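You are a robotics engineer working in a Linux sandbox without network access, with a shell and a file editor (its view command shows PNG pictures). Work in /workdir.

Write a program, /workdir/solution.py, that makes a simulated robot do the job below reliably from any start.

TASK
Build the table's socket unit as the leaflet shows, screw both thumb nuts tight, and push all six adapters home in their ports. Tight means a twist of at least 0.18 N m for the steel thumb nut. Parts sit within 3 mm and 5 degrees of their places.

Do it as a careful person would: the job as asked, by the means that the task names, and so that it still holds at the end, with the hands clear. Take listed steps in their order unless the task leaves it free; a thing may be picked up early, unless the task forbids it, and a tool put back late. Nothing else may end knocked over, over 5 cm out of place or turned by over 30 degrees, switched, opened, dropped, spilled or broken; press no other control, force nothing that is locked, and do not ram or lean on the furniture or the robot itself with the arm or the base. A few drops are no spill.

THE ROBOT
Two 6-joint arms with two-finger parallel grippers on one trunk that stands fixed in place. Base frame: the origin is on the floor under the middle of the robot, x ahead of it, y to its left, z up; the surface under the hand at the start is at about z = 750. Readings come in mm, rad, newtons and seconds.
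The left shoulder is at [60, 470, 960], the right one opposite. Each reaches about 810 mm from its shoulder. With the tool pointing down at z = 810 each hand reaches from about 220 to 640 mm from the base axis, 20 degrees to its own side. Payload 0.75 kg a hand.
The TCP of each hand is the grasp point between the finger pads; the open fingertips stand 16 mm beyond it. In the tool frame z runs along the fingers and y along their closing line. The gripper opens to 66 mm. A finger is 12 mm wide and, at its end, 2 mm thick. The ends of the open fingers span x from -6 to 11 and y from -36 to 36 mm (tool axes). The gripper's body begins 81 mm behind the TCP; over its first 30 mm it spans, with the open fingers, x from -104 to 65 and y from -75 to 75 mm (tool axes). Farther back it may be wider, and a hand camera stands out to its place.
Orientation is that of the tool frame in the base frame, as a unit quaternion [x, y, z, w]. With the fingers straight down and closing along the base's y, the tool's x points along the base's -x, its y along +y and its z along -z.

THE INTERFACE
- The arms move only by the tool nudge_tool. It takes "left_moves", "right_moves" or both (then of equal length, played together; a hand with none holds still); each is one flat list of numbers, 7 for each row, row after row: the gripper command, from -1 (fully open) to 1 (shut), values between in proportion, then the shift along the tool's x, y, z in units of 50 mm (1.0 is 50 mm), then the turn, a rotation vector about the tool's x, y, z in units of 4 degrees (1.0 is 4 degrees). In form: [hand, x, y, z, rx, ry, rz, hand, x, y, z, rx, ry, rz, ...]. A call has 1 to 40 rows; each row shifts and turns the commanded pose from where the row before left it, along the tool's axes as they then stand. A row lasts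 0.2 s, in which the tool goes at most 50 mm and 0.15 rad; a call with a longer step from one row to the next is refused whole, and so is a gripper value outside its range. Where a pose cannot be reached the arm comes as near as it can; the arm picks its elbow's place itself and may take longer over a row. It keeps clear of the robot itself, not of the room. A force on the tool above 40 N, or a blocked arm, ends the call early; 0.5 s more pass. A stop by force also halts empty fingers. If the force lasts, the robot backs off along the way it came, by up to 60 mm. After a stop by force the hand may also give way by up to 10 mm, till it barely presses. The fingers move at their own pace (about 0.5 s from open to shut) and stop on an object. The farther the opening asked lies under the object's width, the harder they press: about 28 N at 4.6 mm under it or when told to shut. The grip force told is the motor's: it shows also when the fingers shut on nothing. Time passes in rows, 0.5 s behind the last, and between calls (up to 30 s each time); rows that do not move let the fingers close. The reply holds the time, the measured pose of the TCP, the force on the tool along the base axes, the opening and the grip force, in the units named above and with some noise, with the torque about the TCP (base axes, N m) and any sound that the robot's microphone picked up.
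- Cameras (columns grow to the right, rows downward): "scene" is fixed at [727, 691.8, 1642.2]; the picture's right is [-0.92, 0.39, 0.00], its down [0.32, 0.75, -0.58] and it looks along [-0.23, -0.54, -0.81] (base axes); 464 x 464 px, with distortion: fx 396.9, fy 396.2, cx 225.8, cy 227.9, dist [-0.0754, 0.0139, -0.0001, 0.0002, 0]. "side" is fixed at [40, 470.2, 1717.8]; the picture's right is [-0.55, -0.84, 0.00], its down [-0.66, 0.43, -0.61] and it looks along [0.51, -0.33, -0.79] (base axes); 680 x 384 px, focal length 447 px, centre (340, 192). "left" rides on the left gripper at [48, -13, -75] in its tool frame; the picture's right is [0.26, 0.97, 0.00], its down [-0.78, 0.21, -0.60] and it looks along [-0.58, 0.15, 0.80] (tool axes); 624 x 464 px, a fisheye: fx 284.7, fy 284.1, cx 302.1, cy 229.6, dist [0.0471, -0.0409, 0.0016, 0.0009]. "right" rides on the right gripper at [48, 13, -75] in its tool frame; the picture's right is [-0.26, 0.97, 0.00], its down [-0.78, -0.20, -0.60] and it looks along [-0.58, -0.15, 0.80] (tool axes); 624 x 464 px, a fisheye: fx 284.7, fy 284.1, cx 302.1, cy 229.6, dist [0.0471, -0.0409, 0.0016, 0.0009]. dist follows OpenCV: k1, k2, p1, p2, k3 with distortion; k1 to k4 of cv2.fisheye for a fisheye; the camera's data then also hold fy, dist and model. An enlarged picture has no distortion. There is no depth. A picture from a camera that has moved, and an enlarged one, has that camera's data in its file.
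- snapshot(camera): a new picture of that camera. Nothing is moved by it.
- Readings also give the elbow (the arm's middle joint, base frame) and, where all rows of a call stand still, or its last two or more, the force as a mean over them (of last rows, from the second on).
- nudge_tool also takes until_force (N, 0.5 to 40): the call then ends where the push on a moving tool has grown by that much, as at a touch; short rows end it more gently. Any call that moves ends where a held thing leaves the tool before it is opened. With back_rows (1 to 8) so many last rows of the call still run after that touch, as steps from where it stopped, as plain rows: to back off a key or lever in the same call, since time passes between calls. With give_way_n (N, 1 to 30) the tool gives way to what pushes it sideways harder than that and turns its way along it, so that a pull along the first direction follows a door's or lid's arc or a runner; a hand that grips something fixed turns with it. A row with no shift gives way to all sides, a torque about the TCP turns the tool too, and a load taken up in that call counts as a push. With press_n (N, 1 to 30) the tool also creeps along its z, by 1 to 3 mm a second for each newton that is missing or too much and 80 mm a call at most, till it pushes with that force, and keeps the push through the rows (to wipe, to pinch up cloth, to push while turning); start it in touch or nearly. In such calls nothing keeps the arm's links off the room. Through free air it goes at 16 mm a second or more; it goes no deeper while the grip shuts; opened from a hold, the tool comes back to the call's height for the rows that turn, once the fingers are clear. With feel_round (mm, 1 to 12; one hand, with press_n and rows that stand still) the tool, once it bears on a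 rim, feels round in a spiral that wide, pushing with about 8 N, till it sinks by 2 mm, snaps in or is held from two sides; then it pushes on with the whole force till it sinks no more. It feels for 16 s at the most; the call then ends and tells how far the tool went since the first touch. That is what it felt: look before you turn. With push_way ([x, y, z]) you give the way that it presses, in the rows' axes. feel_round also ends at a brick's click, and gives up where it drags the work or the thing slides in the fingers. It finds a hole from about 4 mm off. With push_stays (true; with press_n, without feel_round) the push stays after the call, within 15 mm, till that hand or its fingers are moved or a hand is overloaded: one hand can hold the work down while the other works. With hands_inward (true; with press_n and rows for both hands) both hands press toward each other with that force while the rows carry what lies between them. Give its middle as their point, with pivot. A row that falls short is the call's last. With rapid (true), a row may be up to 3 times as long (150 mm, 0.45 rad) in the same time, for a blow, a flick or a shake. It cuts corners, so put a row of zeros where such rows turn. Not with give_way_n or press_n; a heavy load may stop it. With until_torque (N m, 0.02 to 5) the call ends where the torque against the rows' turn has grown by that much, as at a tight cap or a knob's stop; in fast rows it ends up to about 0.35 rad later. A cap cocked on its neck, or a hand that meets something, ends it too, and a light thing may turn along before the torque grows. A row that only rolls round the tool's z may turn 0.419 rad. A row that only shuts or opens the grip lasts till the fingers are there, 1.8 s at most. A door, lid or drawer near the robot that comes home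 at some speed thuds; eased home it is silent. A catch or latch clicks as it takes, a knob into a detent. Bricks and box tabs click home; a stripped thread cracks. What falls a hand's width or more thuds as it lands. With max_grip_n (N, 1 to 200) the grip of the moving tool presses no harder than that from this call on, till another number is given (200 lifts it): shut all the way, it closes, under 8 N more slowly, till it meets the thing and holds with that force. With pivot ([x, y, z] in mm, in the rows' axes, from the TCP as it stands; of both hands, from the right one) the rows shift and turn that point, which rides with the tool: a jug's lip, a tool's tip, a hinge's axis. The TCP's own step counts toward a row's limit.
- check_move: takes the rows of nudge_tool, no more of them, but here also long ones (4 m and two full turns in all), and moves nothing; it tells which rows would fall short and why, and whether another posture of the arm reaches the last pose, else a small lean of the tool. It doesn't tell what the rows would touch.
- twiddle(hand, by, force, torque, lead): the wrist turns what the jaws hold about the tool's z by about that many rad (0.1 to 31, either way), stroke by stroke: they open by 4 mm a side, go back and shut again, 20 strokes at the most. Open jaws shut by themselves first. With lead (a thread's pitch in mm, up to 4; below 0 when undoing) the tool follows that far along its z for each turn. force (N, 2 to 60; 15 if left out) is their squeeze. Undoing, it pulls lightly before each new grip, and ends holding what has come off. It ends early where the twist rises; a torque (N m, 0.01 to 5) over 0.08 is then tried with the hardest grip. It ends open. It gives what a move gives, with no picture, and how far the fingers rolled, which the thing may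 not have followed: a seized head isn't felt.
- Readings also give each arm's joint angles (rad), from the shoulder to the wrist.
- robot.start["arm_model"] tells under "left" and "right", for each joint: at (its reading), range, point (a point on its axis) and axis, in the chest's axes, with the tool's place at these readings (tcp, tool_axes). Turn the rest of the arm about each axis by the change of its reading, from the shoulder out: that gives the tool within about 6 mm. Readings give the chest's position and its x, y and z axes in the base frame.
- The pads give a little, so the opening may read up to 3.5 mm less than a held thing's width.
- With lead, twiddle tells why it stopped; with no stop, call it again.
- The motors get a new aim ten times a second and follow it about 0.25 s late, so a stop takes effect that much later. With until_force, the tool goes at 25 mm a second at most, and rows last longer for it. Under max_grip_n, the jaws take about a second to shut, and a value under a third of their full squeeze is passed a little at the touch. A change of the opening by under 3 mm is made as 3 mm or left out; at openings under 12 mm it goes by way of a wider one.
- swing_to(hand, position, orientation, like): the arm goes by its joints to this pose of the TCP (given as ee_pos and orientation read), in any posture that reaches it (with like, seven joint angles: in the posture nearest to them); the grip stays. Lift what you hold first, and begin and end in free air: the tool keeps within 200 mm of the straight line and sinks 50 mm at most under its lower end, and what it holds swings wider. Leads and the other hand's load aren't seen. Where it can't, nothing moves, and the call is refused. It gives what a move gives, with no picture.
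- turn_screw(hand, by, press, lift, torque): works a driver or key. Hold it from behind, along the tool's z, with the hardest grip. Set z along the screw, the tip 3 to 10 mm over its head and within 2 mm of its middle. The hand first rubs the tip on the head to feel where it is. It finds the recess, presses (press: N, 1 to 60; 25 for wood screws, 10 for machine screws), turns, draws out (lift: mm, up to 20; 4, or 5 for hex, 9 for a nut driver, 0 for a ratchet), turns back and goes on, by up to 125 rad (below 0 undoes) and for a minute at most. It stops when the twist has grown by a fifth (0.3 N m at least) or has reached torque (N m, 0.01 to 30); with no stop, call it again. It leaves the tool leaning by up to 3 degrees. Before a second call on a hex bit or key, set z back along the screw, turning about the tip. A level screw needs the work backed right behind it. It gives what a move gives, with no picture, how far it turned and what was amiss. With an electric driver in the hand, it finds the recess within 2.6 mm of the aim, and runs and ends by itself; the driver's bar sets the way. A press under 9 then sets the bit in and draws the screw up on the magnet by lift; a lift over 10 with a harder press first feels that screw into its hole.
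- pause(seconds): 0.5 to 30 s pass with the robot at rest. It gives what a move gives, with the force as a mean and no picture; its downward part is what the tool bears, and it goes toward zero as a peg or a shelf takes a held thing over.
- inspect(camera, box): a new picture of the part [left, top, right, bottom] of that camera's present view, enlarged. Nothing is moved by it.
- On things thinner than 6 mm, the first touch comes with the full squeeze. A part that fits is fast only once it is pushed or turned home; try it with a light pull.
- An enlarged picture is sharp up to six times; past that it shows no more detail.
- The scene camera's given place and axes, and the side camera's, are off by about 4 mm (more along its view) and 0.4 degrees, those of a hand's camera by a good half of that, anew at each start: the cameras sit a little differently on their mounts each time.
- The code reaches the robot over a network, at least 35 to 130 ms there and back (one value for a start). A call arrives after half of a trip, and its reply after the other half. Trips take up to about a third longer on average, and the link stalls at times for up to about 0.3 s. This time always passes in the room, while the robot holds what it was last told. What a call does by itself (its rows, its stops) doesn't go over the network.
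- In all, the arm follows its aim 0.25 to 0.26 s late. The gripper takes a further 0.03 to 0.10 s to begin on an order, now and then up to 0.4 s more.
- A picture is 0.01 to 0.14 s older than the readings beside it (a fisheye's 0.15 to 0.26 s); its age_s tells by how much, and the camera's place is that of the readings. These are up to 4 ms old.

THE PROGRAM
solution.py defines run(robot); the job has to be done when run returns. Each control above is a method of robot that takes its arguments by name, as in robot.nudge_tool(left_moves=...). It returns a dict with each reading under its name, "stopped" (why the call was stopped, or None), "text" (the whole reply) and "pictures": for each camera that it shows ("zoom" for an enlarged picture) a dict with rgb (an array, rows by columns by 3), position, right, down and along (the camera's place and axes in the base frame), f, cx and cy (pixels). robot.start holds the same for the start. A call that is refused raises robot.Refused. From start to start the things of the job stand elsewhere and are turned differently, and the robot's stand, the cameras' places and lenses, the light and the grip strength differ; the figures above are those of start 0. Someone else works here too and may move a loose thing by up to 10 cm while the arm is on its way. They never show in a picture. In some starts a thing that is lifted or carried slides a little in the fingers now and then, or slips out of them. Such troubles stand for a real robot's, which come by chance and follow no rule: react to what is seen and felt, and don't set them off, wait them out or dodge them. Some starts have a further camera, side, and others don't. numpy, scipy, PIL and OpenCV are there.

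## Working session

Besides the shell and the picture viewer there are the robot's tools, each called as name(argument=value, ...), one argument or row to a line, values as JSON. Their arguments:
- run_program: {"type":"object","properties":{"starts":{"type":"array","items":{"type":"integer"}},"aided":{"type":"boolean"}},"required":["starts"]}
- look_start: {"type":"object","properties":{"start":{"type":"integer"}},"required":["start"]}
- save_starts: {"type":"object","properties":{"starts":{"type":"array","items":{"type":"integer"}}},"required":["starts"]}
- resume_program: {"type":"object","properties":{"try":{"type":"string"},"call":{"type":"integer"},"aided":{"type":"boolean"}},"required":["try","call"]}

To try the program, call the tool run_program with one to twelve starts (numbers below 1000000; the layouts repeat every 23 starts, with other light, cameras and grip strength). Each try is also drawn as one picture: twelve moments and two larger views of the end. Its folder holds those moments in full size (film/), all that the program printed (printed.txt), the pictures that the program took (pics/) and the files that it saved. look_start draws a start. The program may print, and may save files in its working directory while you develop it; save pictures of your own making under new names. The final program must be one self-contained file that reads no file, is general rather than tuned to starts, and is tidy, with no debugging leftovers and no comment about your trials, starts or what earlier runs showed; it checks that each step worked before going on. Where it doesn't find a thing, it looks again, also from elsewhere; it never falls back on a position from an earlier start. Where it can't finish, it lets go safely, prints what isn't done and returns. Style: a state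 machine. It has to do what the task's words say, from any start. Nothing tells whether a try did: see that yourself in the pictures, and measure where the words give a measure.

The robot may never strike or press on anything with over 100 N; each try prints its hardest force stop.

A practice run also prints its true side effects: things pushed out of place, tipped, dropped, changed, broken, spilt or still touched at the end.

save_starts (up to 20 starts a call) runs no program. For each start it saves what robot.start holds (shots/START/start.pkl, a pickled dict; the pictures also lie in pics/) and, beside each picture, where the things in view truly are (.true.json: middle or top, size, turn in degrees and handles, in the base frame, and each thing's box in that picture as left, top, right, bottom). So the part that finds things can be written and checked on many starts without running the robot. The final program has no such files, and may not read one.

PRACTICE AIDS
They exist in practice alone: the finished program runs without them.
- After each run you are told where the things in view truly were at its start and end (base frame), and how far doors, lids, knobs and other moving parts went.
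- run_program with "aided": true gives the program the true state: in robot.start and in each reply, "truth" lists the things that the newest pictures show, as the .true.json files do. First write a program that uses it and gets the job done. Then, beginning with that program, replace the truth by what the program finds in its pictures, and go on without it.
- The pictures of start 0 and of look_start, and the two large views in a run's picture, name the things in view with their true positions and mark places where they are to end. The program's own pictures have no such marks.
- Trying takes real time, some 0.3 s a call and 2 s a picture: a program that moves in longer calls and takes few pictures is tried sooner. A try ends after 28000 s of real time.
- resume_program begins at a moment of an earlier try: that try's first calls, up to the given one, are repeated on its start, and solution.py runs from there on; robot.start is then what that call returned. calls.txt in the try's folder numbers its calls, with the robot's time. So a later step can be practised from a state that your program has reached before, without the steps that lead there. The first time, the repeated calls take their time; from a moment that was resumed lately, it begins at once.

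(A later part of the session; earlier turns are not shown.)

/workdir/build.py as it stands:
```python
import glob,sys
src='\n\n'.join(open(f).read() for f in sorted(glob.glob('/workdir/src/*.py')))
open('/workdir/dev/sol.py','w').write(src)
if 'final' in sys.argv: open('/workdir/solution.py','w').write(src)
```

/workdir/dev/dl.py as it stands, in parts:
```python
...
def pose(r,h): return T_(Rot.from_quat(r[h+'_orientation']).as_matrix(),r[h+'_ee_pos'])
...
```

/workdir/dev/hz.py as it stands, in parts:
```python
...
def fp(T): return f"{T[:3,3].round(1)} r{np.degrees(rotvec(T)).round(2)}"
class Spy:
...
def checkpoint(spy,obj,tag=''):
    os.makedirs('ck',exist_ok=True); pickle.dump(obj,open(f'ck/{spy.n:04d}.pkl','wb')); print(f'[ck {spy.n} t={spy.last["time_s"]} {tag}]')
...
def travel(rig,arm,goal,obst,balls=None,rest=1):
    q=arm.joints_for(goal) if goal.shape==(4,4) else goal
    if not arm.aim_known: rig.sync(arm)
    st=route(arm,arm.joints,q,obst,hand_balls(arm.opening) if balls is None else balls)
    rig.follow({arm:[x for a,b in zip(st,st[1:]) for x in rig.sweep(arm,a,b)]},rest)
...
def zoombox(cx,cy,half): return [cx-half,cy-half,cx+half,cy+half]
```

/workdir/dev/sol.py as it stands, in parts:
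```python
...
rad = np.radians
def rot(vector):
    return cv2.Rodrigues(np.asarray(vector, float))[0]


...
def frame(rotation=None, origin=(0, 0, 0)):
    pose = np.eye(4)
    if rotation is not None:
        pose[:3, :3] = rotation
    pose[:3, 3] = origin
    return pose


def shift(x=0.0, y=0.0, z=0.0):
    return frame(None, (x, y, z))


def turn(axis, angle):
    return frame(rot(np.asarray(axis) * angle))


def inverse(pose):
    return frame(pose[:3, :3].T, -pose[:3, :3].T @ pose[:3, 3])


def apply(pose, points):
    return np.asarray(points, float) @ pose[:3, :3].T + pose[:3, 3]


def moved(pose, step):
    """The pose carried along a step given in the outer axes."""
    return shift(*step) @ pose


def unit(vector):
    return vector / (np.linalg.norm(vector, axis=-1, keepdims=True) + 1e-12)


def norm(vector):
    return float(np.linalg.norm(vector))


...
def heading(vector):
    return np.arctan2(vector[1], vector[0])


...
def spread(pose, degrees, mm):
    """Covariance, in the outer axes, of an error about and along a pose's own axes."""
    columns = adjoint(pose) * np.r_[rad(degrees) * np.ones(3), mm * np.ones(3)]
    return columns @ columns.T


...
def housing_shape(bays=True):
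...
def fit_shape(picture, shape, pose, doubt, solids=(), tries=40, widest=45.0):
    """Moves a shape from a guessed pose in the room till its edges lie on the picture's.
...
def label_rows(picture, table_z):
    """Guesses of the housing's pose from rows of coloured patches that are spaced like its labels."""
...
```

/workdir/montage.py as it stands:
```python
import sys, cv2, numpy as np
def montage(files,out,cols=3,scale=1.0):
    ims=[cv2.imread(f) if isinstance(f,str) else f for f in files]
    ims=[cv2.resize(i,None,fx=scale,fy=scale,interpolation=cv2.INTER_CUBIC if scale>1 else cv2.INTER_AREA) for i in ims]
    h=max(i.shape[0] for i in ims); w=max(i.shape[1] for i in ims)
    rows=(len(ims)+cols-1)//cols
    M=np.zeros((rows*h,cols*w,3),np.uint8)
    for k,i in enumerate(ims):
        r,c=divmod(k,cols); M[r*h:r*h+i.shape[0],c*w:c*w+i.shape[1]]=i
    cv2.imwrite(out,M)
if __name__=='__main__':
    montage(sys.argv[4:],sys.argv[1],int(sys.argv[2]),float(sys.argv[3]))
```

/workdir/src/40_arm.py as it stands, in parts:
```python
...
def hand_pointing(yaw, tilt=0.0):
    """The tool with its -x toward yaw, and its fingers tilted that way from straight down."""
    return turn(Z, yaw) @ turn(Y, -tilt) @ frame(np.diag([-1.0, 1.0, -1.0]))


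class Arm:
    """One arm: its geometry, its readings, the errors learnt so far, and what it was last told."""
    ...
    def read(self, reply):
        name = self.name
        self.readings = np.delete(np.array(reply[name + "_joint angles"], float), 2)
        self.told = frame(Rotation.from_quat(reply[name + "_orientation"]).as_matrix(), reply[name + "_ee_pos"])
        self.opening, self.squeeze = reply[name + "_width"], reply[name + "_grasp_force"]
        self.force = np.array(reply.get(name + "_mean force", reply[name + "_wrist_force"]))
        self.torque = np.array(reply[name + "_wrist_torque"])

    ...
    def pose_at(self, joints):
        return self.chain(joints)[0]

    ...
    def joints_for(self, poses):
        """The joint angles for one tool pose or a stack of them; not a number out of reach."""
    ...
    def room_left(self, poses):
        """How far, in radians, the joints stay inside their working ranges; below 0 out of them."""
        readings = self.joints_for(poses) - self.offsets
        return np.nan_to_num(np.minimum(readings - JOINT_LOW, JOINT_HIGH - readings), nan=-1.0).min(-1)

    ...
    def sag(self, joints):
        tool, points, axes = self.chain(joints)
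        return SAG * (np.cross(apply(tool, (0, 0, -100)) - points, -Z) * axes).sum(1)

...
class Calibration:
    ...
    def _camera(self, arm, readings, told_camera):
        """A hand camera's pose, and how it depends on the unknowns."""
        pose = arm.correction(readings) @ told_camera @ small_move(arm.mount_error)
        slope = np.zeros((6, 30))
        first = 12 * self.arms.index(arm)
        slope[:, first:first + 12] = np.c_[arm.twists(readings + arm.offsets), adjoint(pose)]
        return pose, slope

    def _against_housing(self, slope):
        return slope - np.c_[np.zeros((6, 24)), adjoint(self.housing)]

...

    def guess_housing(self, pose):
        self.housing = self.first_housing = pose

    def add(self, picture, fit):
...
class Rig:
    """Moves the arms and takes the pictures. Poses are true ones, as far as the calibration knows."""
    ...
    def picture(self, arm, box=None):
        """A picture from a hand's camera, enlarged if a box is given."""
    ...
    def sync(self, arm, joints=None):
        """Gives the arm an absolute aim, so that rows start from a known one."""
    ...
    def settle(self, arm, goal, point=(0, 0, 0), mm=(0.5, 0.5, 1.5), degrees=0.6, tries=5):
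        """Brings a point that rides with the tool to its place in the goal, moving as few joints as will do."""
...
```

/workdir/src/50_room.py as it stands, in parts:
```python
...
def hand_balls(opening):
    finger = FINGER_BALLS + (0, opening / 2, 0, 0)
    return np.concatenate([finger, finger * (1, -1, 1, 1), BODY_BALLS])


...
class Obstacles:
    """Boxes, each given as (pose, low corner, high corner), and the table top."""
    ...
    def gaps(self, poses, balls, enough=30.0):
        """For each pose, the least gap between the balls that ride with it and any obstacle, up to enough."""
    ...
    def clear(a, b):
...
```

run_program(
  starts=[0,2,4],
  aided=true,
)

```text
start 0: the program crashed; ended at 4 s after 3 calls; force stops 0; side effects: none; picture: runs/010_start0/film.png
truly, at the start (base frame, mm): switch module middle [385.0, 196.0, 772.0], turned -82.0 degrees; mains module middle [420.0, 395.0, 776.0], turned -90.0 degrees; mains module middle [707.0, 337.0, 771.0], turned 57.0 degrees; data module middle [600.0, 410.0, 776.0], turned -90.0 degrees; video module middle [380.0, 91.0, 771.0], turned -82.0 degrees; network module middle [786.0, 457.0, 771.0], turned 148.0 degrees; audio module middle [600.0, 355.0, 776.0], turned -90.0 degrees; socket hood middle [610.0, 58.0, 760.0], turned -88.0 degrees; charger middle [693.0, -234.0, 761.0], turned -162.0 degrees; charger middle [708.0, -343.0, 761.0], turned 84.0 degrees; memory stick middle [500.0, -205.0, 790.0], turned -90.0 degrees; video receiver middle [555.0, -295.0, 795.0], turned -90.0 degrees; network adapter middle [605.0, -295.0, 788.0], turned -90.0 degrees; audio receiver middle [555.0, -205.0, 786.0], turned -90.0 degrees; steel thumb nut middle [456.0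, -369.0, 758.0], turned 175.0 degrees; steel thumb nut middle [420.0, -290.0, 766.0], turned -90.0 degrees
truly, at the end (base frame, mm): switch module middle [385.0, 196.0, 772.0], turned -82.0 degrees; mains module middle [420.0, 395.0, 776.0], turned -90.0 degrees; mains module middle [707.0, 337.0, 771.0], turned 57.0 degrees; data module middle [600.0, 410.0, 776.0], turned -90.0 degrees; video module middle [380.0, 91.0, 771.0], turned -82.0 degrees; network module middle [786.0, 457.0, 771.0], turned 148.0 degrees; audio module middle [600.0, 355.0, 776.0], turned -90.0 degrees; socket hood middle [610.0, 58.0, 760.0], turned -88.0 degrees; charger middle [693.0, -234.0, 761.0], turned -162.0 degrees; charger middle [708.0, -343.0, 761.0], turned 84.0 degrees; memory stick middle [500.0, -205.0, 790.0], turned -90.0 degrees; video receiver middle [555.0, -295.0, 795.0], turned -90.0 degrees; network adapter middle [605.0, -295.0, 788.0], turned -90.0 degrees; audio receiver middle [555.0, -205.0, 786.0], turned -90.0 degrees; steel thumb nut middle [456.0, -369.0, 758.0], turned 175.0 degrees; steel thumb nut middle [420.0, -290.0, 766.0], turned -90.0 degrees
[{'name': 'switch module', 'centre': [385.0, 196.0, 772.0], 'size': [27.0, 45.0, 45.0], 'yaw': -82.0, 'tilt': 0, 'foot_top_z': [750.0, 795.0]}, {'name': 'mains module', 'centre': [420.0, 395.0, 776.0], 'size': [45.0, 45.0, 42.0], 'yaw': -90.0, 'tilt': 0, 'foot_top_z': [755.0, 797.0]}, {'name': 'main
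Traceback (most recent call last):
  File "solution.py", line 21, in run
    travel(rig,a,view(a,(530,0,760),330,-25*s,0),ob)
    ~~~~~~^^^^^^^^^^^^^^^^^^^^^^^^^^^^^^^^^^^^^^^^^^
  File "/workdir/dev/hz.py", line 32, in travel
    st=route(arm,arm.joints,q,obst,hand_balls(arm.opening) if balls is None else balls)
  File "/workdir/dev/sol.py", line 951, in route
    if all(clear(a, b) for a, b in zip(stops, stops[1:])):
       ~~~^^^^^^^^^^^^^^^^^^^^^^^^^^^^^^^^^^^^^^^^^^^^^^^
  File "/workdir/dev/sol.py", line 951, in <genexpr>
    if all(clear(a, b) for a, b in zip(stops, stops[1:])):
           ~~~~~^^^^^^
  File "/workdir/dev/sol.py", line 930, in clear
    count = int(np.abs(b - a) @ (30, 30, 25, 10, 12, 8)) + 3
            ~~~^^^^^^^^^^^^^^^^^^^^^^^^^^^^^^^^^^^^^^^^^
ValueError: cannot convert float NaN to integer

start 2: the program crashed; ended at 4 s after 3 calls; force stops 0; side effects: none; picture: runs/010_start2/film.png
truly, at the start (base frame, mm): switch module middle [751.0, 377.0, 772.0], turned -169.0 degrees; mains module middle [420.0, 445.0, 776.0], turned -90.0 degrees; mains module middle [510.0, 355.0, 776.0], turned -90.0 degrees; data module middle [600.0, 460.0, 776.0], turned -90.0 degrees; video module middle [383.0, 207.0, 771.0], turned -134.0 degrees; network module middle [722.0, 457.0, 771.0], turned -62.0 degrees; audio module middle [600.0, 405.0, 776.0], turned -90.0 degrees; socket hood middle [613.0, 101.0, 760.0], turned -88.0 degrees; charger middle [411.0, -196.0, 769.0], turned 119.0 degrees; charger middle [378.0, 33.0, 761.0], turned 60.0 degrees; memory stick middle [483.0, -167.0, 790.0], turned -88.0 degrees; video receiver middle [542.0, -254.0, 795.0], turned -88.0 degrees; network adapter middle [592.0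, -252.0, 788.0], turned -88.0 degrees; audio receiver middle [538.0, -164.0, 786.0], turned -88.0 degrees; steel thumb nut middle [454.0, -317.0, 763.0], turned 6.0 degrees; steel thumb nut middle [407.0, -255.0, 766.0], turned -88.0 degrees
truly, at the end (base frame, mm): switch module middle [751.0, 377.0, 772.0], turned -169.0 degrees; mains module middle [420.0, 445.0, 776.0], turned -90.0 degrees; mains module middle [510.0, 355.0, 776.0], turned -90.0 degrees; data module middle [600.0, 460.0, 776.0], turned -90.0 degrees; video module middle [383.0, 207.0, 771.0], turned -134.0 degrees; network module middle [722.0, 457.0, 771.0], turned -62.0 degrees; audio module middle [600.0, 405.0, 776.0], turned -90.0 degrees; socket hood middle [613.0, 101.0, 760.0], turned -88.0 degrees; charger middle [411.0, -196.0, 769.0], turned 119.0 degrees; charger middle [378.0, 33.0, 761.0], turned 60.0 degrees; memory stick middle [483.0, -167.0, 790.0], turned -88.0 degrees; video receiver middle [542.0, -254.0, 795.0], turned -88.0 degrees; network adapter middle [592.0, -252.0, 788.0], turned -88.0 degrees; audio receiver middle [538.0, -164.0, 786.0], turned -88.0 degrees; steel thumb nut middle [454.0, -317.0, 763.0], turned 6.0 degrees; steel thumb nut middle [407.0, -255.0, 766.0], turned -88.0 degrees
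[{'name': 'switch module', 'centre': [751.0, 377.0, 772.0], 'size': [27.0, 45.0, 45.0], 'yaw': -169.0, 'tilt': 0, 'foot_top_z': [750.0, 795.0]}, {'name': 'mains module', 'centre': [420.0, 445.0, 776.0], 'size': [45.0, 45.0, 42.0], 'yaw': -90.0, 'tilt': 0, 'foot_top_z': [755.0, 797.0]}, {'name': 'mai
Traceback (most recent call last):
  File "solution.py", line 21, in run
    travel(rig,a,view(a,(530,0,760),330,-25*s,0),ob)
    ~~~~~~^^^^^^^^^^^^^^^^^^^^^^^^^^^^^^^^^^^^^^^^^^
  File "/workdir/dev/hz.py", line 32, in travel
    st=route(arm,arm.joints,q,obst,hand_balls(arm.opening) if balls is None else balls)
  File "/workdir/dev/sol.py", line 951, in route
    if all(clear(a, b) for a, b in zip(stops, stops[1:])):
       ~~~^^^^^^^^^^^^^^^^^^^^^^^^^^^^^^^^^^^^^^^^^^^^^^^
  File "/workdir/dev/sol.py", line 951, in <genexpr>
    if all(clear(a, b) for a, b in zip(stops, stops[1:])):
           ~~~~~^^^^^^
  File "/workdir/dev/sol.py", line 930, in clear
    count = int(np.abs(b - a) @ (30, 30, 25, 10, 12, 8)) + 3
            ~~~^^^^^^^^^^^^^^^^^^^^^^^^^^^^^^^^^^^^^^^^^
ValueError: cannot convert float NaN to integer

start 4: the program crashed; ended at 3 s after 3 calls; force stops 0; side effects: none; picture: runs/010_start4/film.png
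truly, at the start (base frame, mm): switch module middle [472.0, 45.0, 772.0], turned -88.0 degrees; mains module middle [470.0, 245.0, 776.0], turned -90.0 degrees; mains module middle [593.0, 317.0, 771.0], turned 93.0 degrees; data module middle [650.0, 260.0, 776.0], turned -90.0 degrees; video module middle [470.0, 150.0, 776.0], turned -90.0 degrees; network module middle [493.0, 318.0, 771.0], turned -14.0 degrees; audio module middle [650.0, 205.0, 776.0], turned -90.0 degrees; socket hood middle [669.0, -75.0, 760.0], turned -89.0 degrees; charger middle [435.0, -506.0, 761.0], turned 12.0 degrees; charger middle [423.0, -313.0, 766.0], turned -2.0 degrees; memory stick middle [550.0, -355.0, 790.0], turned -90.0 degrees; video receiver middle [605.0, -445.0, 795.0], turned -90.0 degrees; network adapter middle [655.0, -445.0, 788.0], turned -90.0 degrees; audio receiver middle [605.0, -355.0, 786.0], turned -90.0 degrees; steel thumb nut middle [428.0, -245.0, 758.0], turned 147.0 degrees; steel thumb nut middle [470.0, -440.0, 766.0], turned -90.0 degrees
truly, at the end (base frame, mm): switch module middle [472.0, 45.0, 772.0], turned -88.0 degrees; mains module middle [470.0, 245.0, 776.0], turned -90.0 degrees; mains module middle [593.0, 317.0, 771.0], turned 93.0 degrees; data module middle [650.0, 260.0, 776.0], turned -90.0 degrees; video module middle [470.0, 150.0, 776.0], turned -90.0 degrees; network module middle [493.0, 318.0, 771.0], turned -14.0 degrees; audio module middle [650.0, 205.0, 776.0], turned -90.0 degrees; socket hood middle [669.0, -75.0, 760.0], turned -89.0 degrees; charger middle [435.0, -506.0, 761.0], turned 12.0 degrees; charger middle [423.0, -313.0, 766.0], turned -2.0 degrees; memory stick middle [550.0, -355.0, 790.0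], turned -90.0 degrees; video receiver middle [605.0, -445.0, 795.0], turned -90.0 degrees; network adapter middle [655.0, -445.0, 788.0], turned -90.0 degrees; audio receiver middle [605.0, -355.0, 786.0], turned -90.0 degrees; steel thumb nut middle [428.0, -245.0, 758.0], turned 147.0 degrees; steel thumb nut middle [470.0, -440.0, 766.0], turned -90.0 degrees
[{'name': 'switch module', 'centre': [472.0, 45.0, 772.0], 'size': [27.0, 45.0, 45.0], 'yaw': -88.0, 'tilt': 0, 'foot_top_z': [750.0, 795.0]}, {'name': 'mains module', 'centre': [470.0, 245.0, 776.0], 'size': [45.0, 45.0, 42.0], 'yaw': -90.0, 'tilt': 0, 'foot_top_z': [755.0, 797.0]}, {'name': 'mains
Traceback (most recent call last):
  File "solution.py", line 21, in run
    travel(rig,a,view(a,(530,0,760),330,-25*s,0),ob)
    ~~~~~~^^^^^^^^^^^^^^^^^^^^^^^^^^^^^^^^^^^^^^^^^^
  File "/workdir/dev/hz.py", line 32, in travel
    st=route(arm,arm.joints,q,obst,hand_balls(arm.opening) if balls is None else balls)
  File "/workdir/dev/sol.py", line 951, in route
    if all(clear(a, b) for a, b in zip(stops, stops[1:])):
       ~~~^^^^^^^^^^^^^^^^^^^^^^^^^^^^^^^^^^^^^^^^^^^^^^^
  File "/workdir/dev/sol.py", line 951, in <genexpr>
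    if all(clear(a, b) for a, b in zip(stops, stops[1:])):
           ~~~~~^^^^^^
  File "/workdir/dev/sol.py", line 930, in clear
    count = int(np.abs(b - a) @ (30, 30, 25, 10, 12, 8)) + 3
            ~~~^^^^^^^^^^^^^^^^^^^^^^^^^^^^^^^^^^^^^^^^^
ValueError: cannot convert float NaN to integer
```

```bash
cd /workdir && cat >> src/50_room.py <<'E'


VIEW_TURNS = np.array([hand_pointing(rad(yaw), rad(tilt)) @ turn(X, rad(lean))
                       for yaw in range(0, 360, 15) for tilt in range(-55, 46, 10) for lean in (-20, 0, 20)])


def viewpoints(arm, target, distance, upward=0.15):
    """Tool poses within reach from which the camera has the target a little above its middle."""
    cameras = VIEW_TURNS @ arm.mount
    ways = unit(cameras[:, :3, 2] - upward * cameras[:, :3, 1])
    cameras[:, :3, 3] = target - distance * ways
    poses = cameras @ inverse(arm.mount)
    keep = arm.room_left(poses) > 0.05
    return poses[keep], ways[keep]


def effort(start, joints):
    """About how many seconds it takes to go from the joint angles start to others."""
    return np.linalg.norm((joints - start) * (2.6, 2.4, 1.9, 1.4, 1.4, 1.4), axis=-1)


def first_clear(poses, costs, obstacles, balls, margin):
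    """The cheapest of the poses that keeps the margin, or None."""
    order = np.argsort(costs)
    order = order[np.isfinite(costs[order])]
    for first in range(0, len(order), 12):
        batch = order[first:first + 12]
        good = batch[obstacles.gaps(poses[batch], balls, margin + 1) >= margin]
        if len(good):
            return poses[good[0]]
    return None
E
python3 - <<'E'
s=open('/workdir/src/40_arm.py').read()
s=s.replace('''    def guess_housing(self, pose):''','''    def gain(self, arm, joints):
        """How much a sighting from these joint angles would tell."""
        readings = joints - arm.offsets
        camera, slope = self._camera(arm, readings, arm.pose_at(readings) @ arm.told_mount)
        slope, noise = self._against_housing(slope), spread(camera, *self.UNEXPLAINED)
        return np.linalg.slogdet(np.eye(6) + slope @ self.covariance @ slope.T @ np.linalg.inv(noise))[1] / 2

    def guess_housing(self, pose):''')
open('/workdir/src/40_arm.py','w').write(s)
E
cat >> dev/hz.py <<'E'
import traceback,contextlib
HS=housing_shape()
def logged(fn):
    def run(robot):
        with open('log.txt','w',buffering=1) as f, contextlib.redirect_stdout(f):
            t=time.time(); G.clear()
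            try: fn(robot)
            except Exception: traceback.print_exc(file=f); G['crash']=1
            finally:
                if 'spy' in G: pickle.dump(G['spy'].log,open('log.pkl','wb'))
                if 'pics' in G: pickle.dump(G['pics'],open('pics.pkl','wb'))
                print('real %.0f s'%(time.time()-t))
        if 'crash' in G: print('CRASH')
    return run
G={}
def keep(P,tag=''):
    "store a picture compactly"
    import copy; Q=copy.copy(P); Q.rgb=np.clip(P.rgb*P.table_colour,0,255).round().astype(np.uint8); Q.tag=tag; Q.__dict__.pop('hues',None); Q.arm=copy.deepcopy(getattr(P,'arm',None)); G.setdefault('pics',[]).append(Q)
def loadpics(run):
    L=pickle.load(open(f'/workdir/runs/{run}/pics.pkl','rb'))
    for Q in L: Q.raw=Q.rgb; Q.rgb=Q.rgb.astype(np.float32)/Q.table_colour
    return L
def sight(rig,arm,box,tag=''):
    P=rig.picture(arm,box); C=rig.calibration
    f=fit_shape(P,HS,C.housing,P.housing_doubt)
    pre=inverse(C.housing)@f.pose
    if f.support>0.7 and f.count>60: C.add(P,f)
    print(tag,arm.name,'sup %.2f n %d'%(f.support,f.count),'pred err',fp(pre),'off',np.degrees(arm.offsets),'mnt',np.degrees(arm.mount_error[:3]),arm.mount_error[3:],'H',fp(C.housing))
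    return P
BLIND=Obstacles([(np.eye(4),(340,-600,750),(900,600,830)),(np.eye(4),(660,-330,750),(900,330,1100))])
PARK=np.array([0.2,-0.3,1.75,0,1.5,0.3])
def calibrate(rig,n=5):
    C=rig.calibration; ob=BLIND
    for a in rig.arms: rig.sync(a)
    travel(rig,rig.right,PARK,ob)
    for a in rig.arms:
        s=a.side
        poses,ways=viewpoints(a,np.array([530,20*s,760]),330)
        travel(rig,a,first_clear(poses,effort(a.joints,a.joints_for(poses))+10*ways[:,2]+3*np.abs((poses@a.mount)[:,0,0]),ob,hand_balls(66),30),ob)
        P=rig.picture(a); best=None
        for g in label_rows(P,750):
            f=fit_shape(P,HS,g,spread(g,(5,5,4),(8,8,25))); print('guess',fp(g),f.support,f.count)
            if best is None or f.support>best.support: best=f
        if C.housing is None: C.guess_housing(shift(*best.pose[:2,3],750)@turn(Z,heading(best.pose[:3,0])))
        C.add(P,best); keep(P,'first')
        for k in range(n):
            poses,ways=viewpoints(a,apply(C.housing,(-50*s,0,15)),240); ok=ways[:,2]<-0.6; poses=poses[ok]
            J=a.joints_for(poses); T=first_clear(poses,0.25*effort(a.joints,J)-np.array([C.gain(a,j) for j in J]),ob,hand_balls(66),20)
            travel(rig,a,T,ob); print('   q',a.joints,'miss',fp(inverse(T)@a.tool))
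            keep(sight(rig,a,zoombox(302,200,190)),'cal')
        print('slack',a.slack*1000,'sigma',np.sqrt(np.diag(C.covariance))*np.tile(np.r_[[57.3]*9,1,1,1],3)[:30])
        travel(rig,a,PARK,ob)
E
cat > dev/mock.py <<'E'
"""kinematic stand-in for catching plain bugs"""
from hz import *
class Mock:
    class Refused(Exception): pass
    def __init__(s,i):
        s.start=pickle.load(open(f'/workdir/shots/{i}/start.pkl','rb')); s.r=dict(s.start); s.arm={n:Arm(n,s.start) for n in('left','right')}; s.T={n:a.told for n,a in s.arm.items()}
        s.start['truth']=json.load(open(glob.glob(f'/workdir/shots/{i}/pics/*scene.true.json')[0]))['things']
    def out(s):
        for n,a in s.arm.items():
            q=a.joints_for(s.T[n]); assert not np.isnan(q).any(); q=q-a.sag(q); T=a.pose_at(q)
            s.r[n+'_joint angles']=np.insert(q,2,0); s.r[n+'_ee_pos']=T[:3,3]; s.r[n+'_orientation']=Rotation.from_matrix(T[:3,:3]).as_quat()
        return dict(s.r)
    def swing_to(s,hand,position,orientation,like): s.T[hand]=frame(Rotation.from_quat(orientation).as_matrix(),position); return s.out()
    def nudge_tool(s,**k):
        for n in s.arm:
            for r in np.reshape(k.get(n+'_moves',[]),(-1,7)):
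                assert norm(r[1:4])<=1 and norm(r[4:])*rad(4)<=.15
                s.T[n]=s.T[n]@frame(rot(r[4:]*rad(4)),r[1:4]*50); s.r['time_s']+=.2; s.r[n+'_width']=33*(1-r[0])
        return s.out()
import json
if __name__=='__main__':
    rig=Rig(Mock(0)); ob=BLIND
    for a in rig.arms:
        rig.sync(a); travel(rig,a,PARK,ob); print(fp(a.tool))
        poses,ways=viewpoints(a,np.array([530,20*a.side,760]),330); print(len(poses))
        T=first_clear(poses,effort(a.joints,a.joints_for(poses))+10*ways[:,2]+3*np.abs((poses@a.mount)[:,0,0]),ob,hand_balls(66),30); print(fp(T),(T@a.mount)[:3,2])
        t=time.time(); travel(rig,a,T,ob); print(time.time()-t,fp(a.tool),rig.reply['time_s'])
        rig.calibration.guess_housing(shift(515,0,750)@turn(Z,-np.pi/2)); print(rig.calibration.gain(a,a.joints))
        print(rig.settle(a,moved(T,(1,2,3))),fp(a.tool))
E
cat > solution.py <<'E'
import sys; sys.path.insert(0,'/workdir/dev')
from hz import *
@logged
def run(robot):
    spy=G['spy']=Spy(robot); rig=Rig(spy)
    calibrate(rig,7)
    checkpoint(spy,rig)
E
python3 build.py; cd dev; python3 mock.py
```

```text
[ 356.6  409.7 1106.8] r[ -8.13 168.52  -4.41]
208
[425.8  97.8 962.5] r[ 24.16 173.21 -31.57] [ 0.59 -0.29 -0.75]
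0.011318683624267578 [426.4  96.1 958. ] r[ 23.72 173.65 -31.57] 4.600000000000001
22.78616302860945
True [426.7 100.  965.9] r[ 24.29 172.73 -31.94]
[ 356.6 -409.7 1106.8] r[  8.13 168.52   4.41]
209
[425.1 -98.  962.6] r[-24.16 173.21  31.57] [ 0.59  0.29 -0.75]
0.010987281799316406 [425.7 -96.3 958.1] r[-23.72 173.65  31.57] 9.599999999999998
22.784870023945714
False [425.7 -96.4 965.5] r[-23.79 172.84  32.1 ]
```

run_program(
  starts=[0,2,4],
  aided=true,
)

```text
start 0: the program ran to its end; ended at 67 s after 37 calls; force stops 0; side effects: none; picture: runs/011_start0/film.png
truly, at the start (base frame, mm): switch module middle [385.0, 196.0, 772.0], turned -82.0 degrees; mains module middle [420.0, 395.0, 776.0], turned -90.0 degrees; mains module middle [707.0, 337.0, 771.0], turned 57.0 degrees; data module middle [600.0, 410.0, 776.0], turned -90.0 degrees; video module middle [380.0, 91.0, 771.0], turned -82.0 degrees; network module middle [786.0, 457.0, 771.0], turned 148.0 degrees; audio module middle [600.0, 355.0, 776.0], turned -90.0 degrees; socket hood middle [610.0, 58.0, 760.0], turned -88.0 degrees; charger middle [693.0, -234.0, 761.0], turned -162.0 degrees; charger middle [708.0, -343.0, 761.0], turned 84.0 degrees; memory stick middle [500.0, -205.0, 790.0], turned -90.0 degrees; video receiver middle [555.0, -295.0, 795.0], turned -90.0 degrees; network adapter middle [605.0, -295.0, 788.0], turned -90.0 degrees; audio receiver middle [555.0, -205.0, 786.0], turned -90.0 degrees; steel thumb nut middle [456.0, -369.0, 758.0], turned 175.0 degrees; steel thumb nut middle [420.0, -290.0, 766.0], turned -90.0 degrees
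truly, at the end (base frame, mm): switch module middle [385.0, 196.0, 772.0], turned -82.0 degrees; mains module middle [420.0, 395.0, 776.0], turned -90.0 degrees; mains module middle [707.0, 337.0, 771.0], turned 57.0 degrees; data module middle [600.0, 410.0, 776.0], turned -90.0 degrees; video module middle [380.0, 91.0, 771.0], turned -82.0 degrees; network module middle [786.0, 457.0, 771.0], turned 148.0 degrees; audio module middle [600.0, 355.0, 776.0], turned -90.0 degrees; socket hood middle [610.0, 58.0, 760.0], turned -88.0 degrees; charger middle [693.0, -234.0, 761.0], turned -162.0 degrees; charger middle [708.0, -343.0, 761.0], turned 84.0 degrees; memory stick middle [500.0, -205.0, 790.0], turned -90.0 degrees; video receiver middle [555.0, -295.0, 795.0], turned -90.0 degrees; network adapter middle [605.0, -295.0, 788.0], turned -90.0 degrees; audio receiver middle [555.0, -205.0, 786.0], turned -90.0 degrees; steel thumb nut middle [456.0, -369.0, 758.0], turned 175.0 degrees; steel thumb nut middle [420.0, -290.0, 766.0], turned -90.0 degrees

start 2: the program ran to its end; ended at 67 s after 37 calls; force stops 0; side effects: none; picture: runs/011_start2/film.png
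truly, at the start (base frame, mm): switch module middle [751.0, 377.0, 772.0], turned -169.0 degrees; mains module middle [420.0, 445.0, 776.0], turned -90.0 degrees; mains module middle [510.0, 355.0, 776.0], turned -90.0 degrees; data module middle [600.0, 460.0, 776.0], turned -90.0 degrees; video module middle [383.0, 207.0, 771.0], turned -134.0 degrees; network module middle [722.0, 457.0, 771.0], turned -62.0 degrees; audio module middle [600.0, 405.0, 776.0], turned -90.0 degrees; socket hood middle [613.0, 101.0, 760.0], turned -88.0 degrees; charger middle [411.0, -196.0, 769.0], turned 119.0 degrees; charger middle [378.0, 33.0, 761.0], turned 60.0 degrees; memory stick middle [483.0, -167.0, 790.0], turned -88.0 degrees; video receiver middle [542.0, -254.0, 795.0], turned -88.0 degrees; network adapter middle [592.0, -252.0, 788.0], turned -88.0 degrees; audio receiver middle [538.0, -164.0, 786.0], turned -88.0 degrees; steel thumb nut middle [454.0, -317.0, 763.0], turned 6.0 degrees; steel thumb nut middle [407.0, -255.0, 766.0], turned -88.0 degrees
truly, at the end (base frame, mm): switch module middle [751.0, 377.0, 772.0], turned -169.0 degrees; mains module middle [420.0, 445.0, 776.0], turned -90.0 degrees; mains module middle [510.0, 355.0, 776.0], turned -90.0 degrees; data module middle [600.0, 460.0, 776.0], turned -90.0 degrees; video module middle [383.0, 207.0, 771.0], turned -134.0 degrees; network module middle [722.0, 457.0, 771.0], turned -62.0 degrees; audio module middle [600.0, 405.0, 776.0], turned -90.0 degrees; socket hood middle [613.0, 101.0, 760.0], turned -88.0 degrees; charger middle [411.0, -196.0, 769.0], turned 119.0 degrees; charger middle [378.0, 33.0, 761.0], turned 60.0 degrees; memory stick middle [483.0, -167.0, 790.0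], turned -88.0 degrees; video receiver middle [542.0, -254.0, 795.0], turned -88.0 degrees; network adapter middle [592.0, -252.0, 788.0], turned -88.0 degrees; audio receiver middle [538.0, -164.0, 786.0], turned -88.0 degrees; steel thumb nut middle [454.0, -317.0, 763.0], turned 6.0 degrees; steel thumb nut middle [407.0, -255.0, 766.0], turned -88.0 degrees

start 4: the program ran to its end; ended at 5 s after 5 calls; force stops 0; side effects: none; picture: runs/011_start4/film.png
truly, at the start (base frame, mm): switch module middle [472.0, 45.0, 772.0], turned -88.0 degrees; mains module middle [470.0, 245.0, 776.0], turned -90.0 degrees; mains module middle [593.0, 317.0, 771.0], turned 93.0 degrees; data module middle [650.0, 260.0, 776.0], turned -90.0 degrees; video module middle [470.0, 150.0, 776.0], turned -90.0 degrees; network module middle [493.0, 318.0, 771.0], turned -14.0 degrees; audio module middle [650.0, 205.0, 776.0], turned -90.0 degrees; socket hood middle [669.0, -75.0, 760.0], turned -89.0 degrees; charger middle [435.0, -506.0, 761.0], turned 12.0 degrees; charger middle [423.0, -313.0, 766.0], turned -2.0 degrees; memory stick middle [550.0, -355.0, 790.0], turned -90.0 degrees; video receiver middle [605.0, -445.0, 795.0], turned -90.0 degrees; network adapter middle [655.0, -445.0, 788.0], turned -90.0 degrees; audio receiver middle [605.0, -355.0, 786.0], turned -90.0 degrees; steel thumb nut middle [428.0, -245.0, 758.0], turned 147.0 degrees; steel thumb nut middle [470.0, -440.0, 766.0], turned -90.0 degrees
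truly, at the end (base frame, mm): switch module middle [472.0, 45.0, 772.0], turned -88.0 degrees; mains module middle [470.0, 245.0, 776.0], turned -90.0 degrees; mains module middle [593.0, 317.0, 771.0], turned 93.0 degrees; data module middle [650.0, 260.0, 776.0], turned -90.0 degrees; video module middle [470.0, 150.0, 776.0], turned -90.0 degrees; network module middle [493.0, 318.0, 771.0], turned -14.0 degrees; audio module middle [650.0, 205.0, 776.0], turned -90.0 degrees; socket hood middle [669.0, -75.0, 760.0], turned -89.0 degrees; charger middle [435.0, -506.0, 761.0], turned 12.0 degrees; charger middle [423.0, -313.0, 766.0], turned -2.0 degrees; memory stick middle [550.0, -355.0, 790.0], turned -90.0 degrees; video receiver middle [605.0, -445.0, 795.0], turned -90.0 degrees; network adapter middle [655.0, -445.0, 788.0], turned -90.0 degrees; audio receiver middle [605.0, -355.0, 786.0], turned -90.0 degrees; steel thumb nut middle [428.0, -245.0, 758.0], turned 147.0 degrees; steel thumb nut middle [470.0, -440.0, 766.0], turned -90.0 degrees
CRASH
```

```bash
cd /workdir && cat runs/011_start0/log.txt | cut -c1-260; grep -v miss runs/011_start2/log.txt | cut -c1-260
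```

```text
guess [511.6  19.9 750. ] r[  0.     0.   -87.95] 0.9233543601358699 673
guess [527.4  14.6 750. ] r[ -0.    -0.   -95.77] 0.9240196133541787 671
guess [769.3  68.3 750. ] r[  0.     0.   -34.84] 0.46224419364638686 674
   q [ 1.11  0.75  1.3  -1.06  1.29 -1.41] miss [-1.2 -1.2  0.7] r[ 0.32 -0.37 -0.32]
 left sup 0.96 n 523 pred err [-0.7 -2.1 -2.9] r[-0.37 -0.46 -0.81] off [ 0.25  0.39 -0.52 -4.69  2.21  0.01] mnt [-0.01 -0.08 -0.08] [ 0.49 -0.15  0.07] H [516.5  58.9 750. ] r[  0.     0.   -89.34]
   q [ 0.4   0.79  0.97  0.34  1.24 -2.56] miss [ 0.6  0.7 -2.1] r[0.07 0.32 0.24]
 left sup 0.93 n 489 pred err [-2.2 -0.3 -0.8] r[ 0.43 -0.04  0.19] off [ 0.27  0.27 -0.27 -4.58  2.27  0.34] mnt [-0.09 -0.16 -0.18] [ 1.16 -0.12 -0.34] H [515.2  60.1 750. ] r[ -0.     0.   -88.89]
   q [ 0.4   0.79  0.99  0.34  1.23 -2.56] miss [-0.2  0.2  2.4] r[ 0.1  -0.08  0.1 ]
 left sup 0.91 n 488 pred err [-0.9 -0.8 -1.2] r[0.01 0.1  0.05] off [ 0.27  0.25 -0.24 -4.51  2.27  0.36] mnt [-0.08 -0.15 -0.18] [ 1.35 -0.01 -0.51] H [514.8  60.1 750. ] r[ -0.     0.   -88.84]
   q [ 0.49  0.4   1.7   0.49  0.85 -0.37] miss [-0.2 -0.3 -0.1] r[ 0.18  0.06 -0.14]
 left sup 0.94 n 466 pred err [0.1 0.8 1.1] r[-0.06 -0.22 -0.06] off [ 0.27  0.21 -0.12 -4.54  2.27  0.33] mnt [-0.1  -0.09 -0.13] [ 1.13 -0.23 -0.78] H [514.5  60.7 750. ] r[ -0.     0.   -88.91]
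   q [ 0.49  0.4   1.7   0.49  0.85 -0.37] miss [ 0.2 -0.6  0. ] r[ 0.17  0.15 -0.12]
 left sup 0.94 n 464 pred err [0.1 0.2 0.7] r[-0.06 -0.12 -0.02] off [ 0.27  0.2  -0.1  -4.55  2.28  0.32] mnt [-0.11 -0.07 -0.11] [ 1.07 -0.29 -0.83] H [514.4  60.8 750. ] r[ -0.     0.   -88.93]
   q [0.46 0.35 1.88 1.23 0.49 1.16] miss [0.9 0.3 0.5] r[-0.13 -0.18 -0.1 ]
 left sup 0.98 n 807 pred err [1.9 0.8 2.6] r[ 0.03 -0.6   0.1 ] off [ 0.27  0.02  0.24 -4.67  2.17  0.32] mnt [-0.28 -0.09 -0.12] [ 0.94 -0.49 -0.83] H [513.7  61.7 750. ] r[ -0.     0.   -88.92]
   q [0.46 0.35 1.89 1.25 0.49 1.15] miss [-0.2  1.2  0.1] r[-0.16 -0.11 -0.28]
 left sup 0.98 n 806 pred err [ 0.  -0.7  0.5] r[-0.1  -0.03 -0.09] off [ 0.27  0.01  0.26 -4.67  2.15  0.3 ] mnt [-0.27 -0.1  -0.13] [ 0.94 -0.53 -0.75] H [513.6  61.8 750. ] r[ -0.     0.   -88.93]
slack [[ -1.53 -13.2   -6.5   -4.32  -4.07  -5.46]
 [  2.04  13.83   7.11   7.8    3.5    0.68]] sigma [  1.12   0.13   0.17   0.06   0.08   0.33   0.07   0.19   0.24   0.38   0.38   0.55   1.2    1.2    1.2    2.5    2.5    2.5    0.3    0.3    0.3    1.5    1.5    3.
   0.02   0.02   1.13 501.55 469.4   11.35]
guess [522.4  59.1 750. ] r[ -0.    -0.   -90.06] 0.961707409402683 610
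guess [538.9  59.9 750. ] r[  0.     0.   -89.78] 0.9620547623593154 611
   q [ 1.13  0.97  0.73 -0.85  1.31 -1.95] miss [ 0.8  0.9 -1.3] r[ 0.18 -0.4   0.11]
 right sup 0.98 n 574 pred err [ 1.1 -5.3 -3.6] r[-0.28 -0.13  0.96] off [ 0.26  0.46 -0.54  0.37  1.77  0.79] mnt [0.02 0.09 0.14] [-1.29 -1.4  -0.01] H [506.7  54.  750. ] r[ -0.     0.   -89.86]
   q [ 0.6   0.83  0.92  0.24  1.13 -2.08] miss [1.8 2.7 3.6] r[-0.44  0.06 -0.  ]
 right sup 0.96 n 558 pred err [ 0.9  1.8 -0.5] r[ 0.14  0.06 -0.04] off [ 0.3   0.13 -0.17  0.34  1.77  0.88] mnt [-0.02  0.13  0.17] [-1.28 -1.19  1.27] H [506.3  53.4 750. ] r[ -0.     0.   -89.91]
   q [0.49 0.95 0.79 0.86 1.32 1.24] miss [-0.3  0.1 -0.4] r[-0.31 -0.16  0.26]
 right sup 0.99 n 776 pred err [-0.8 -0.2 -0.7] r[-0.11 -0.02  0.22] off [ 0.27  0.08 -0.11  0.38  1.69  0.79] mnt [0.01 0.16 0.21] [-1.68 -1.13  1.42] H [506.6  53.7 750. ] r[ -0.     0.   -89.86]
   q [0.49 0.96 0.76 0.85 1.34 1.25] miss [-1.   0.4 -1. ] r[ 0.18 -0.31  0.04]
 right sup 0.99 n 774 pred err [-0.5 -0.3  0.5] r[-0.05  0.13  0.08] off [ 0.27  0.07 -0.08  0.35  1.67  0.8 ] mnt [-0.02  0.18  0.22] [-1.7  -1.14  1.39] H [506.6  53.7 750. ] r[ -0.     0.   -89.86]
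   q [ 1.07  0.93  0.74 -0.36  1.21  1.89] miss [ 0.4 -0.5 -0.2] r[-0.13  0.08 -0.01]
 right sup 0.96 n 636 pred err [ 0.2 -0.3 -0.3] r[-0.05  0.13  0.03] off [ 0.26  0.08 -0.09  0.34  1.68  0.77] mnt [-0.03  0.17  0.21] [-1.62 -1.13  1.25] H [506.6  53.4 750. ] r[ -0.01   0.   -89.83]
   q [ 1.07  0.93  0.75 -0.36  1.21  1.9 ] miss [ 1.2 -0.3  1.2] r[-0.23 -0.02  0.08]
 right sup 0.95 n 634 pred err [ 0.2 -0.5 -0.4] r[-0.09  0.07  0.03] off [ 0.26  0.07 -0.08  0.33  1.69  0.76] mnt [-0.04  0.17  0.21] [-1.57 -1.12  1.23] H [506.6  53.3 750. ] r[ -0.01   0.   -89.82]
   q [ 1.07  0.93  0.75 -0.36  1.21  1.9 ] miss [ 0.3 -0.8  0.4] r[ 0.08 -0.16  0.  ]
 right sup 0.96 n 637 pred err [ 0.2 -0.6  0. ] r[-0.07  0.04  0.04] off [ 0.25  0.08 -0.09  0.32  1.69  0.75] mnt [-0.05  0.16  0.21] [-1.52 -1.16  1.25] H [506.6  53.3 750. ] r[ -0.01   0.   -89.81]
slack [[ -1.56 -13.31  -2.85  -4.67  -1.78  -2.5 ]
 [  1.41  14.85   6.33   3.1    0.46   3.71]] sigma [ 0.06  0.13  0.17  0.06  0.08  0.32  0.07  0.19  0.24  0.38  0.37  0.53  0.06  0.11  0.18  0.05  0.09  0.31  0.07  0.18  0.24  0.37  0.35  0.43  0.02  0.02  0.09 36.45
 35.34 11.25]
[ck 37 t=66.9 ]
real 70 s
guess [509.7  90.5 750. ] r[ -0.    -0.   -90.55] 0.922071459828548 721
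guess [526.4  99.4 750. ] r[ -0.    -0.   -90.55] 0.9229838872421197 721
 left sup 0.97 n 508 pred err [-10.2  -7.5  -3. ] r[-3.26  2.07  1.6 ] off [ 0.3   0.53 -0.53 -3.95 -0.59  3.16] mnt [ 0.15  0.02 -0.02] [-0.45 -0.11  1.52] H [524.  108.6 750. ] r[ -0.     0.   -89.53]
 left sup 0.96 n 570 pred err [-1.3  2.4  0.8] r[ 0.38 -0.15  0.12] off [ 0.31  0.25 -0.17 -4.08 -0.54  3.46] mnt [ 0.04 -0.08 -0.1 ] [-0.54 -0.18  2.76] H [523.8 110.1 750. ] r[  0.     0.   -89.26]
 left sup 0.96 n 649 pred err [1.1 0.9 0.3] r[0.11 0.03 0.04] off [ 0.32  0.13  0.05 -4.05 -0.62  3.59] mnt [ 0.06 -0.11 -0.11] [-0.76  0.1   2.59] H [523.1 110.2 750. ] r[  0.     0.   -89.14]
 left sup 0.96 n 649 pred err [ 0.2  0.2 -0.4] r[-0.02  0.03 -0.01] off [ 0.32  0.12  0.05 -4.05 -0.62  3.62] mnt [ 0.06 -0.12 -0.12] [-0.79  0.16  2.58] H [523.2 110.2 750. ] r[  0.     0.   -89.11]
 left sup 0.94 n 399 pred err [-0.3  0.  -0.1] r[-0.03  0.04  0.02] off [ 0.32  0.12  0.05 -4.06 -0.62  3.63] mnt [ 0.06 -0.12 -0.12] [-0.85  0.16  2.49] H [523.1 110.3 750. ] r[ -0.    0.  -89.1]
 left sup 0.94 n 404 pred err [-0.5  0.1 -0.1] r[-0.01  0.04 -0.  ] off [ 0.32  0.13  0.05 -4.06 -0.63  3.64] mnt [ 0.06 -0.13 -0.12] [-0.91  0.16  2.41] H [523.1 110.4 750. ] r[ -0.    0.  -89.1]
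 left sup 0.97 n 801 pred err [ 0.2 -0.1  0.1] r[ 0.08 -0.11  0.05] off [ 0.32  0.15  0.05 -4.07 -0.61  3.69] mnt [ 0.04 -0.13 -0.12] [-0.97  0.17  2.26] H [523.  110.5 750. ] r[ -0.     0.   -89.07]
slack [[ -1.74 -12.73  -5.25  -7.15  -3.75  -2.64]
 [  1.29  13.67   6.12   4.43   2.37   5.63]] sigma [  1.13   0.1    0.13   0.05   0.06   0.32   0.07   0.19   0.24   0.38   0.36   0.46   1.2    1.2    1.2    2.5    2.5    2.5    0.3    0.3    0.3    1.5    1.5    3.
   0.02   0.02   1.13 515.6  414.48  11.35]
guess [518.4 102.5 750. ] r[  0.     0.   -88.44] 0.9462463339828633 602
guess [534.8 101.2 750. ] r[  0.     0.   -88.41] 0.9460416612051621 602
 right sup 0.97 n 667 pred err [-3.2 -6.3 -3.8] r[-0.36  0.11  0.9 ] off [-0.88  0.25 -0.28  1.49  1.25  0.91] mnt [0.08 0.2  0.14] [ 0.49 -1.2   0.92] H [514.8 100.1 750. ] r[ -0.     0.   -90.34]
 right sup 0.95 n 598 pred err [-0.2 -0.9 -1.1] r[ 0.19 -0.    0.4 ] off [-0.95  0.13  0.05  1.55  1.15  1.12] mnt [0.2  0.21 0.14] [ 0.76 -0.14 -0.25] H [513.9  98.9 750. ] r[ -0.     0.   -90.43]
 right sup 0.97 n 814 pred err [ 0.4 -0.3 -1.5] r[-0.2  -0.18 -0.09] off [-0.98  0.08  0.06  1.61  1.16  0.99] mnt [0.19 0.21 0.14] [ 0.65 -0.08  0.02] H [514.  99. 750.] r[ -0.    0.  -90.4]
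 right sup 0.98 n 798 pred err [ 1.2  1.8 -0.4] r[ 0.17  0.03 -0.28] off [-0.96  0.13 -0.09  1.62  1.34  1.03] mnt [0.13 0.15 0.1 ] [ 0.58 -0.54  0.16] H [513.9  99.  750. ] r[ -0.     0.   -90.42]
 right sup 0.97 n 798 pred err [ 0.4  0.9 -0.1] r[ 0.11 -0.02 -0.06] off [-0.95  0.12 -0.11  1.62  1.37  1.04] mnt [0.12 0.14 0.09] [ 0.52 -0.63  0.25] H [513.9  99.  750. ] r[ -0.     0.   -90.42]
 right sup 0.95 n 656 pred err [-0.7  0.9  0.6] r[0.1  0.26 0.03] off [-0.96  0.16 -0.12  1.66  1.39  0.99] mnt [0.1  0.1  0.07] [ 0.5  -0.63 -0.06] H [513.9  98.9 750. ] r[ -0.     0.01 -90.4 ]
 right sup 0.95 n 654 pred err [-0.6  0.1 -0.2] r[-0.05  0.2   0.  ] off [-0.96  0.15 -0.1   1.65  1.4   0.96] mnt [0.08 0.09 0.06] [ 0.49 -0.63 -0.11] H [513.9  98.8 750. ] r[ -0.     0.01 -90.39]
slack [[ -2.75 -14.26  -3.91  -5.09  -3.58  -4.46]
 [ -0.05  12.77  10.8    4.21  -1.23   4.06]] sigma [ 0.06  0.1   0.13  0.05  0.06  0.31  0.07  0.19  0.24  0.37  0.35  0.46  0.05  0.12  0.19  0.06  0.09  0.31  0.06  0.18  0.24  0.35  0.34  0.5   0.02  0.02  0.09 32.64
 31.04 11.25]
[ck 37 t=67.2 ]
real 69 s
```

```bash
cd /workdir && cat runs/011_start4/log.txt | tail -8 | cut -c1-200; cd dev; python3 - <<'E'
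from hz import *
from montage import montage
import cv2
ims=[cv2.imread(f) for f in sorted(glob.glob('/workdir/runs/011_start4/pics/*left*.png'))[-1:]]+[cv2.imread(sorted(glob.glob('/workdir/runs/011_start0/pics/*left*.png'))[-1])]
montage(ims,'/workdir/v/m.png',2,1)
E
ls /workdir/runs/011_start0/pics | head -20
```

```text
  File "solution.py", line 6, in run
    calibrate(rig,7)
    ~~~~~~~~~^^^^^^^
  File "/workdir/dev/hz.py", line 81, in calibrate
    if C.housing is None: C.guess_housing(shift(*best.pose[:2,3],750)@turn(Z,heading(best.pose[:3,0])))
                                                 ^^^^^^^^^
AttributeError: 'NoneType' object has no attribute 'pose'
real 7 s
000_left.json
000_left.png
000_right.json
000_right.png
000_scene.json
000_scene.png
000_side.json
000_side.png
006_left.json
006_left.png
009_zoom.json
009_zoom.png
011_zoom.json
011_zoom.png
014_zoom.json
014_zoom.png
016_zoom.json
016_zoom.png
019_zoom.json
019_zoom.png
```

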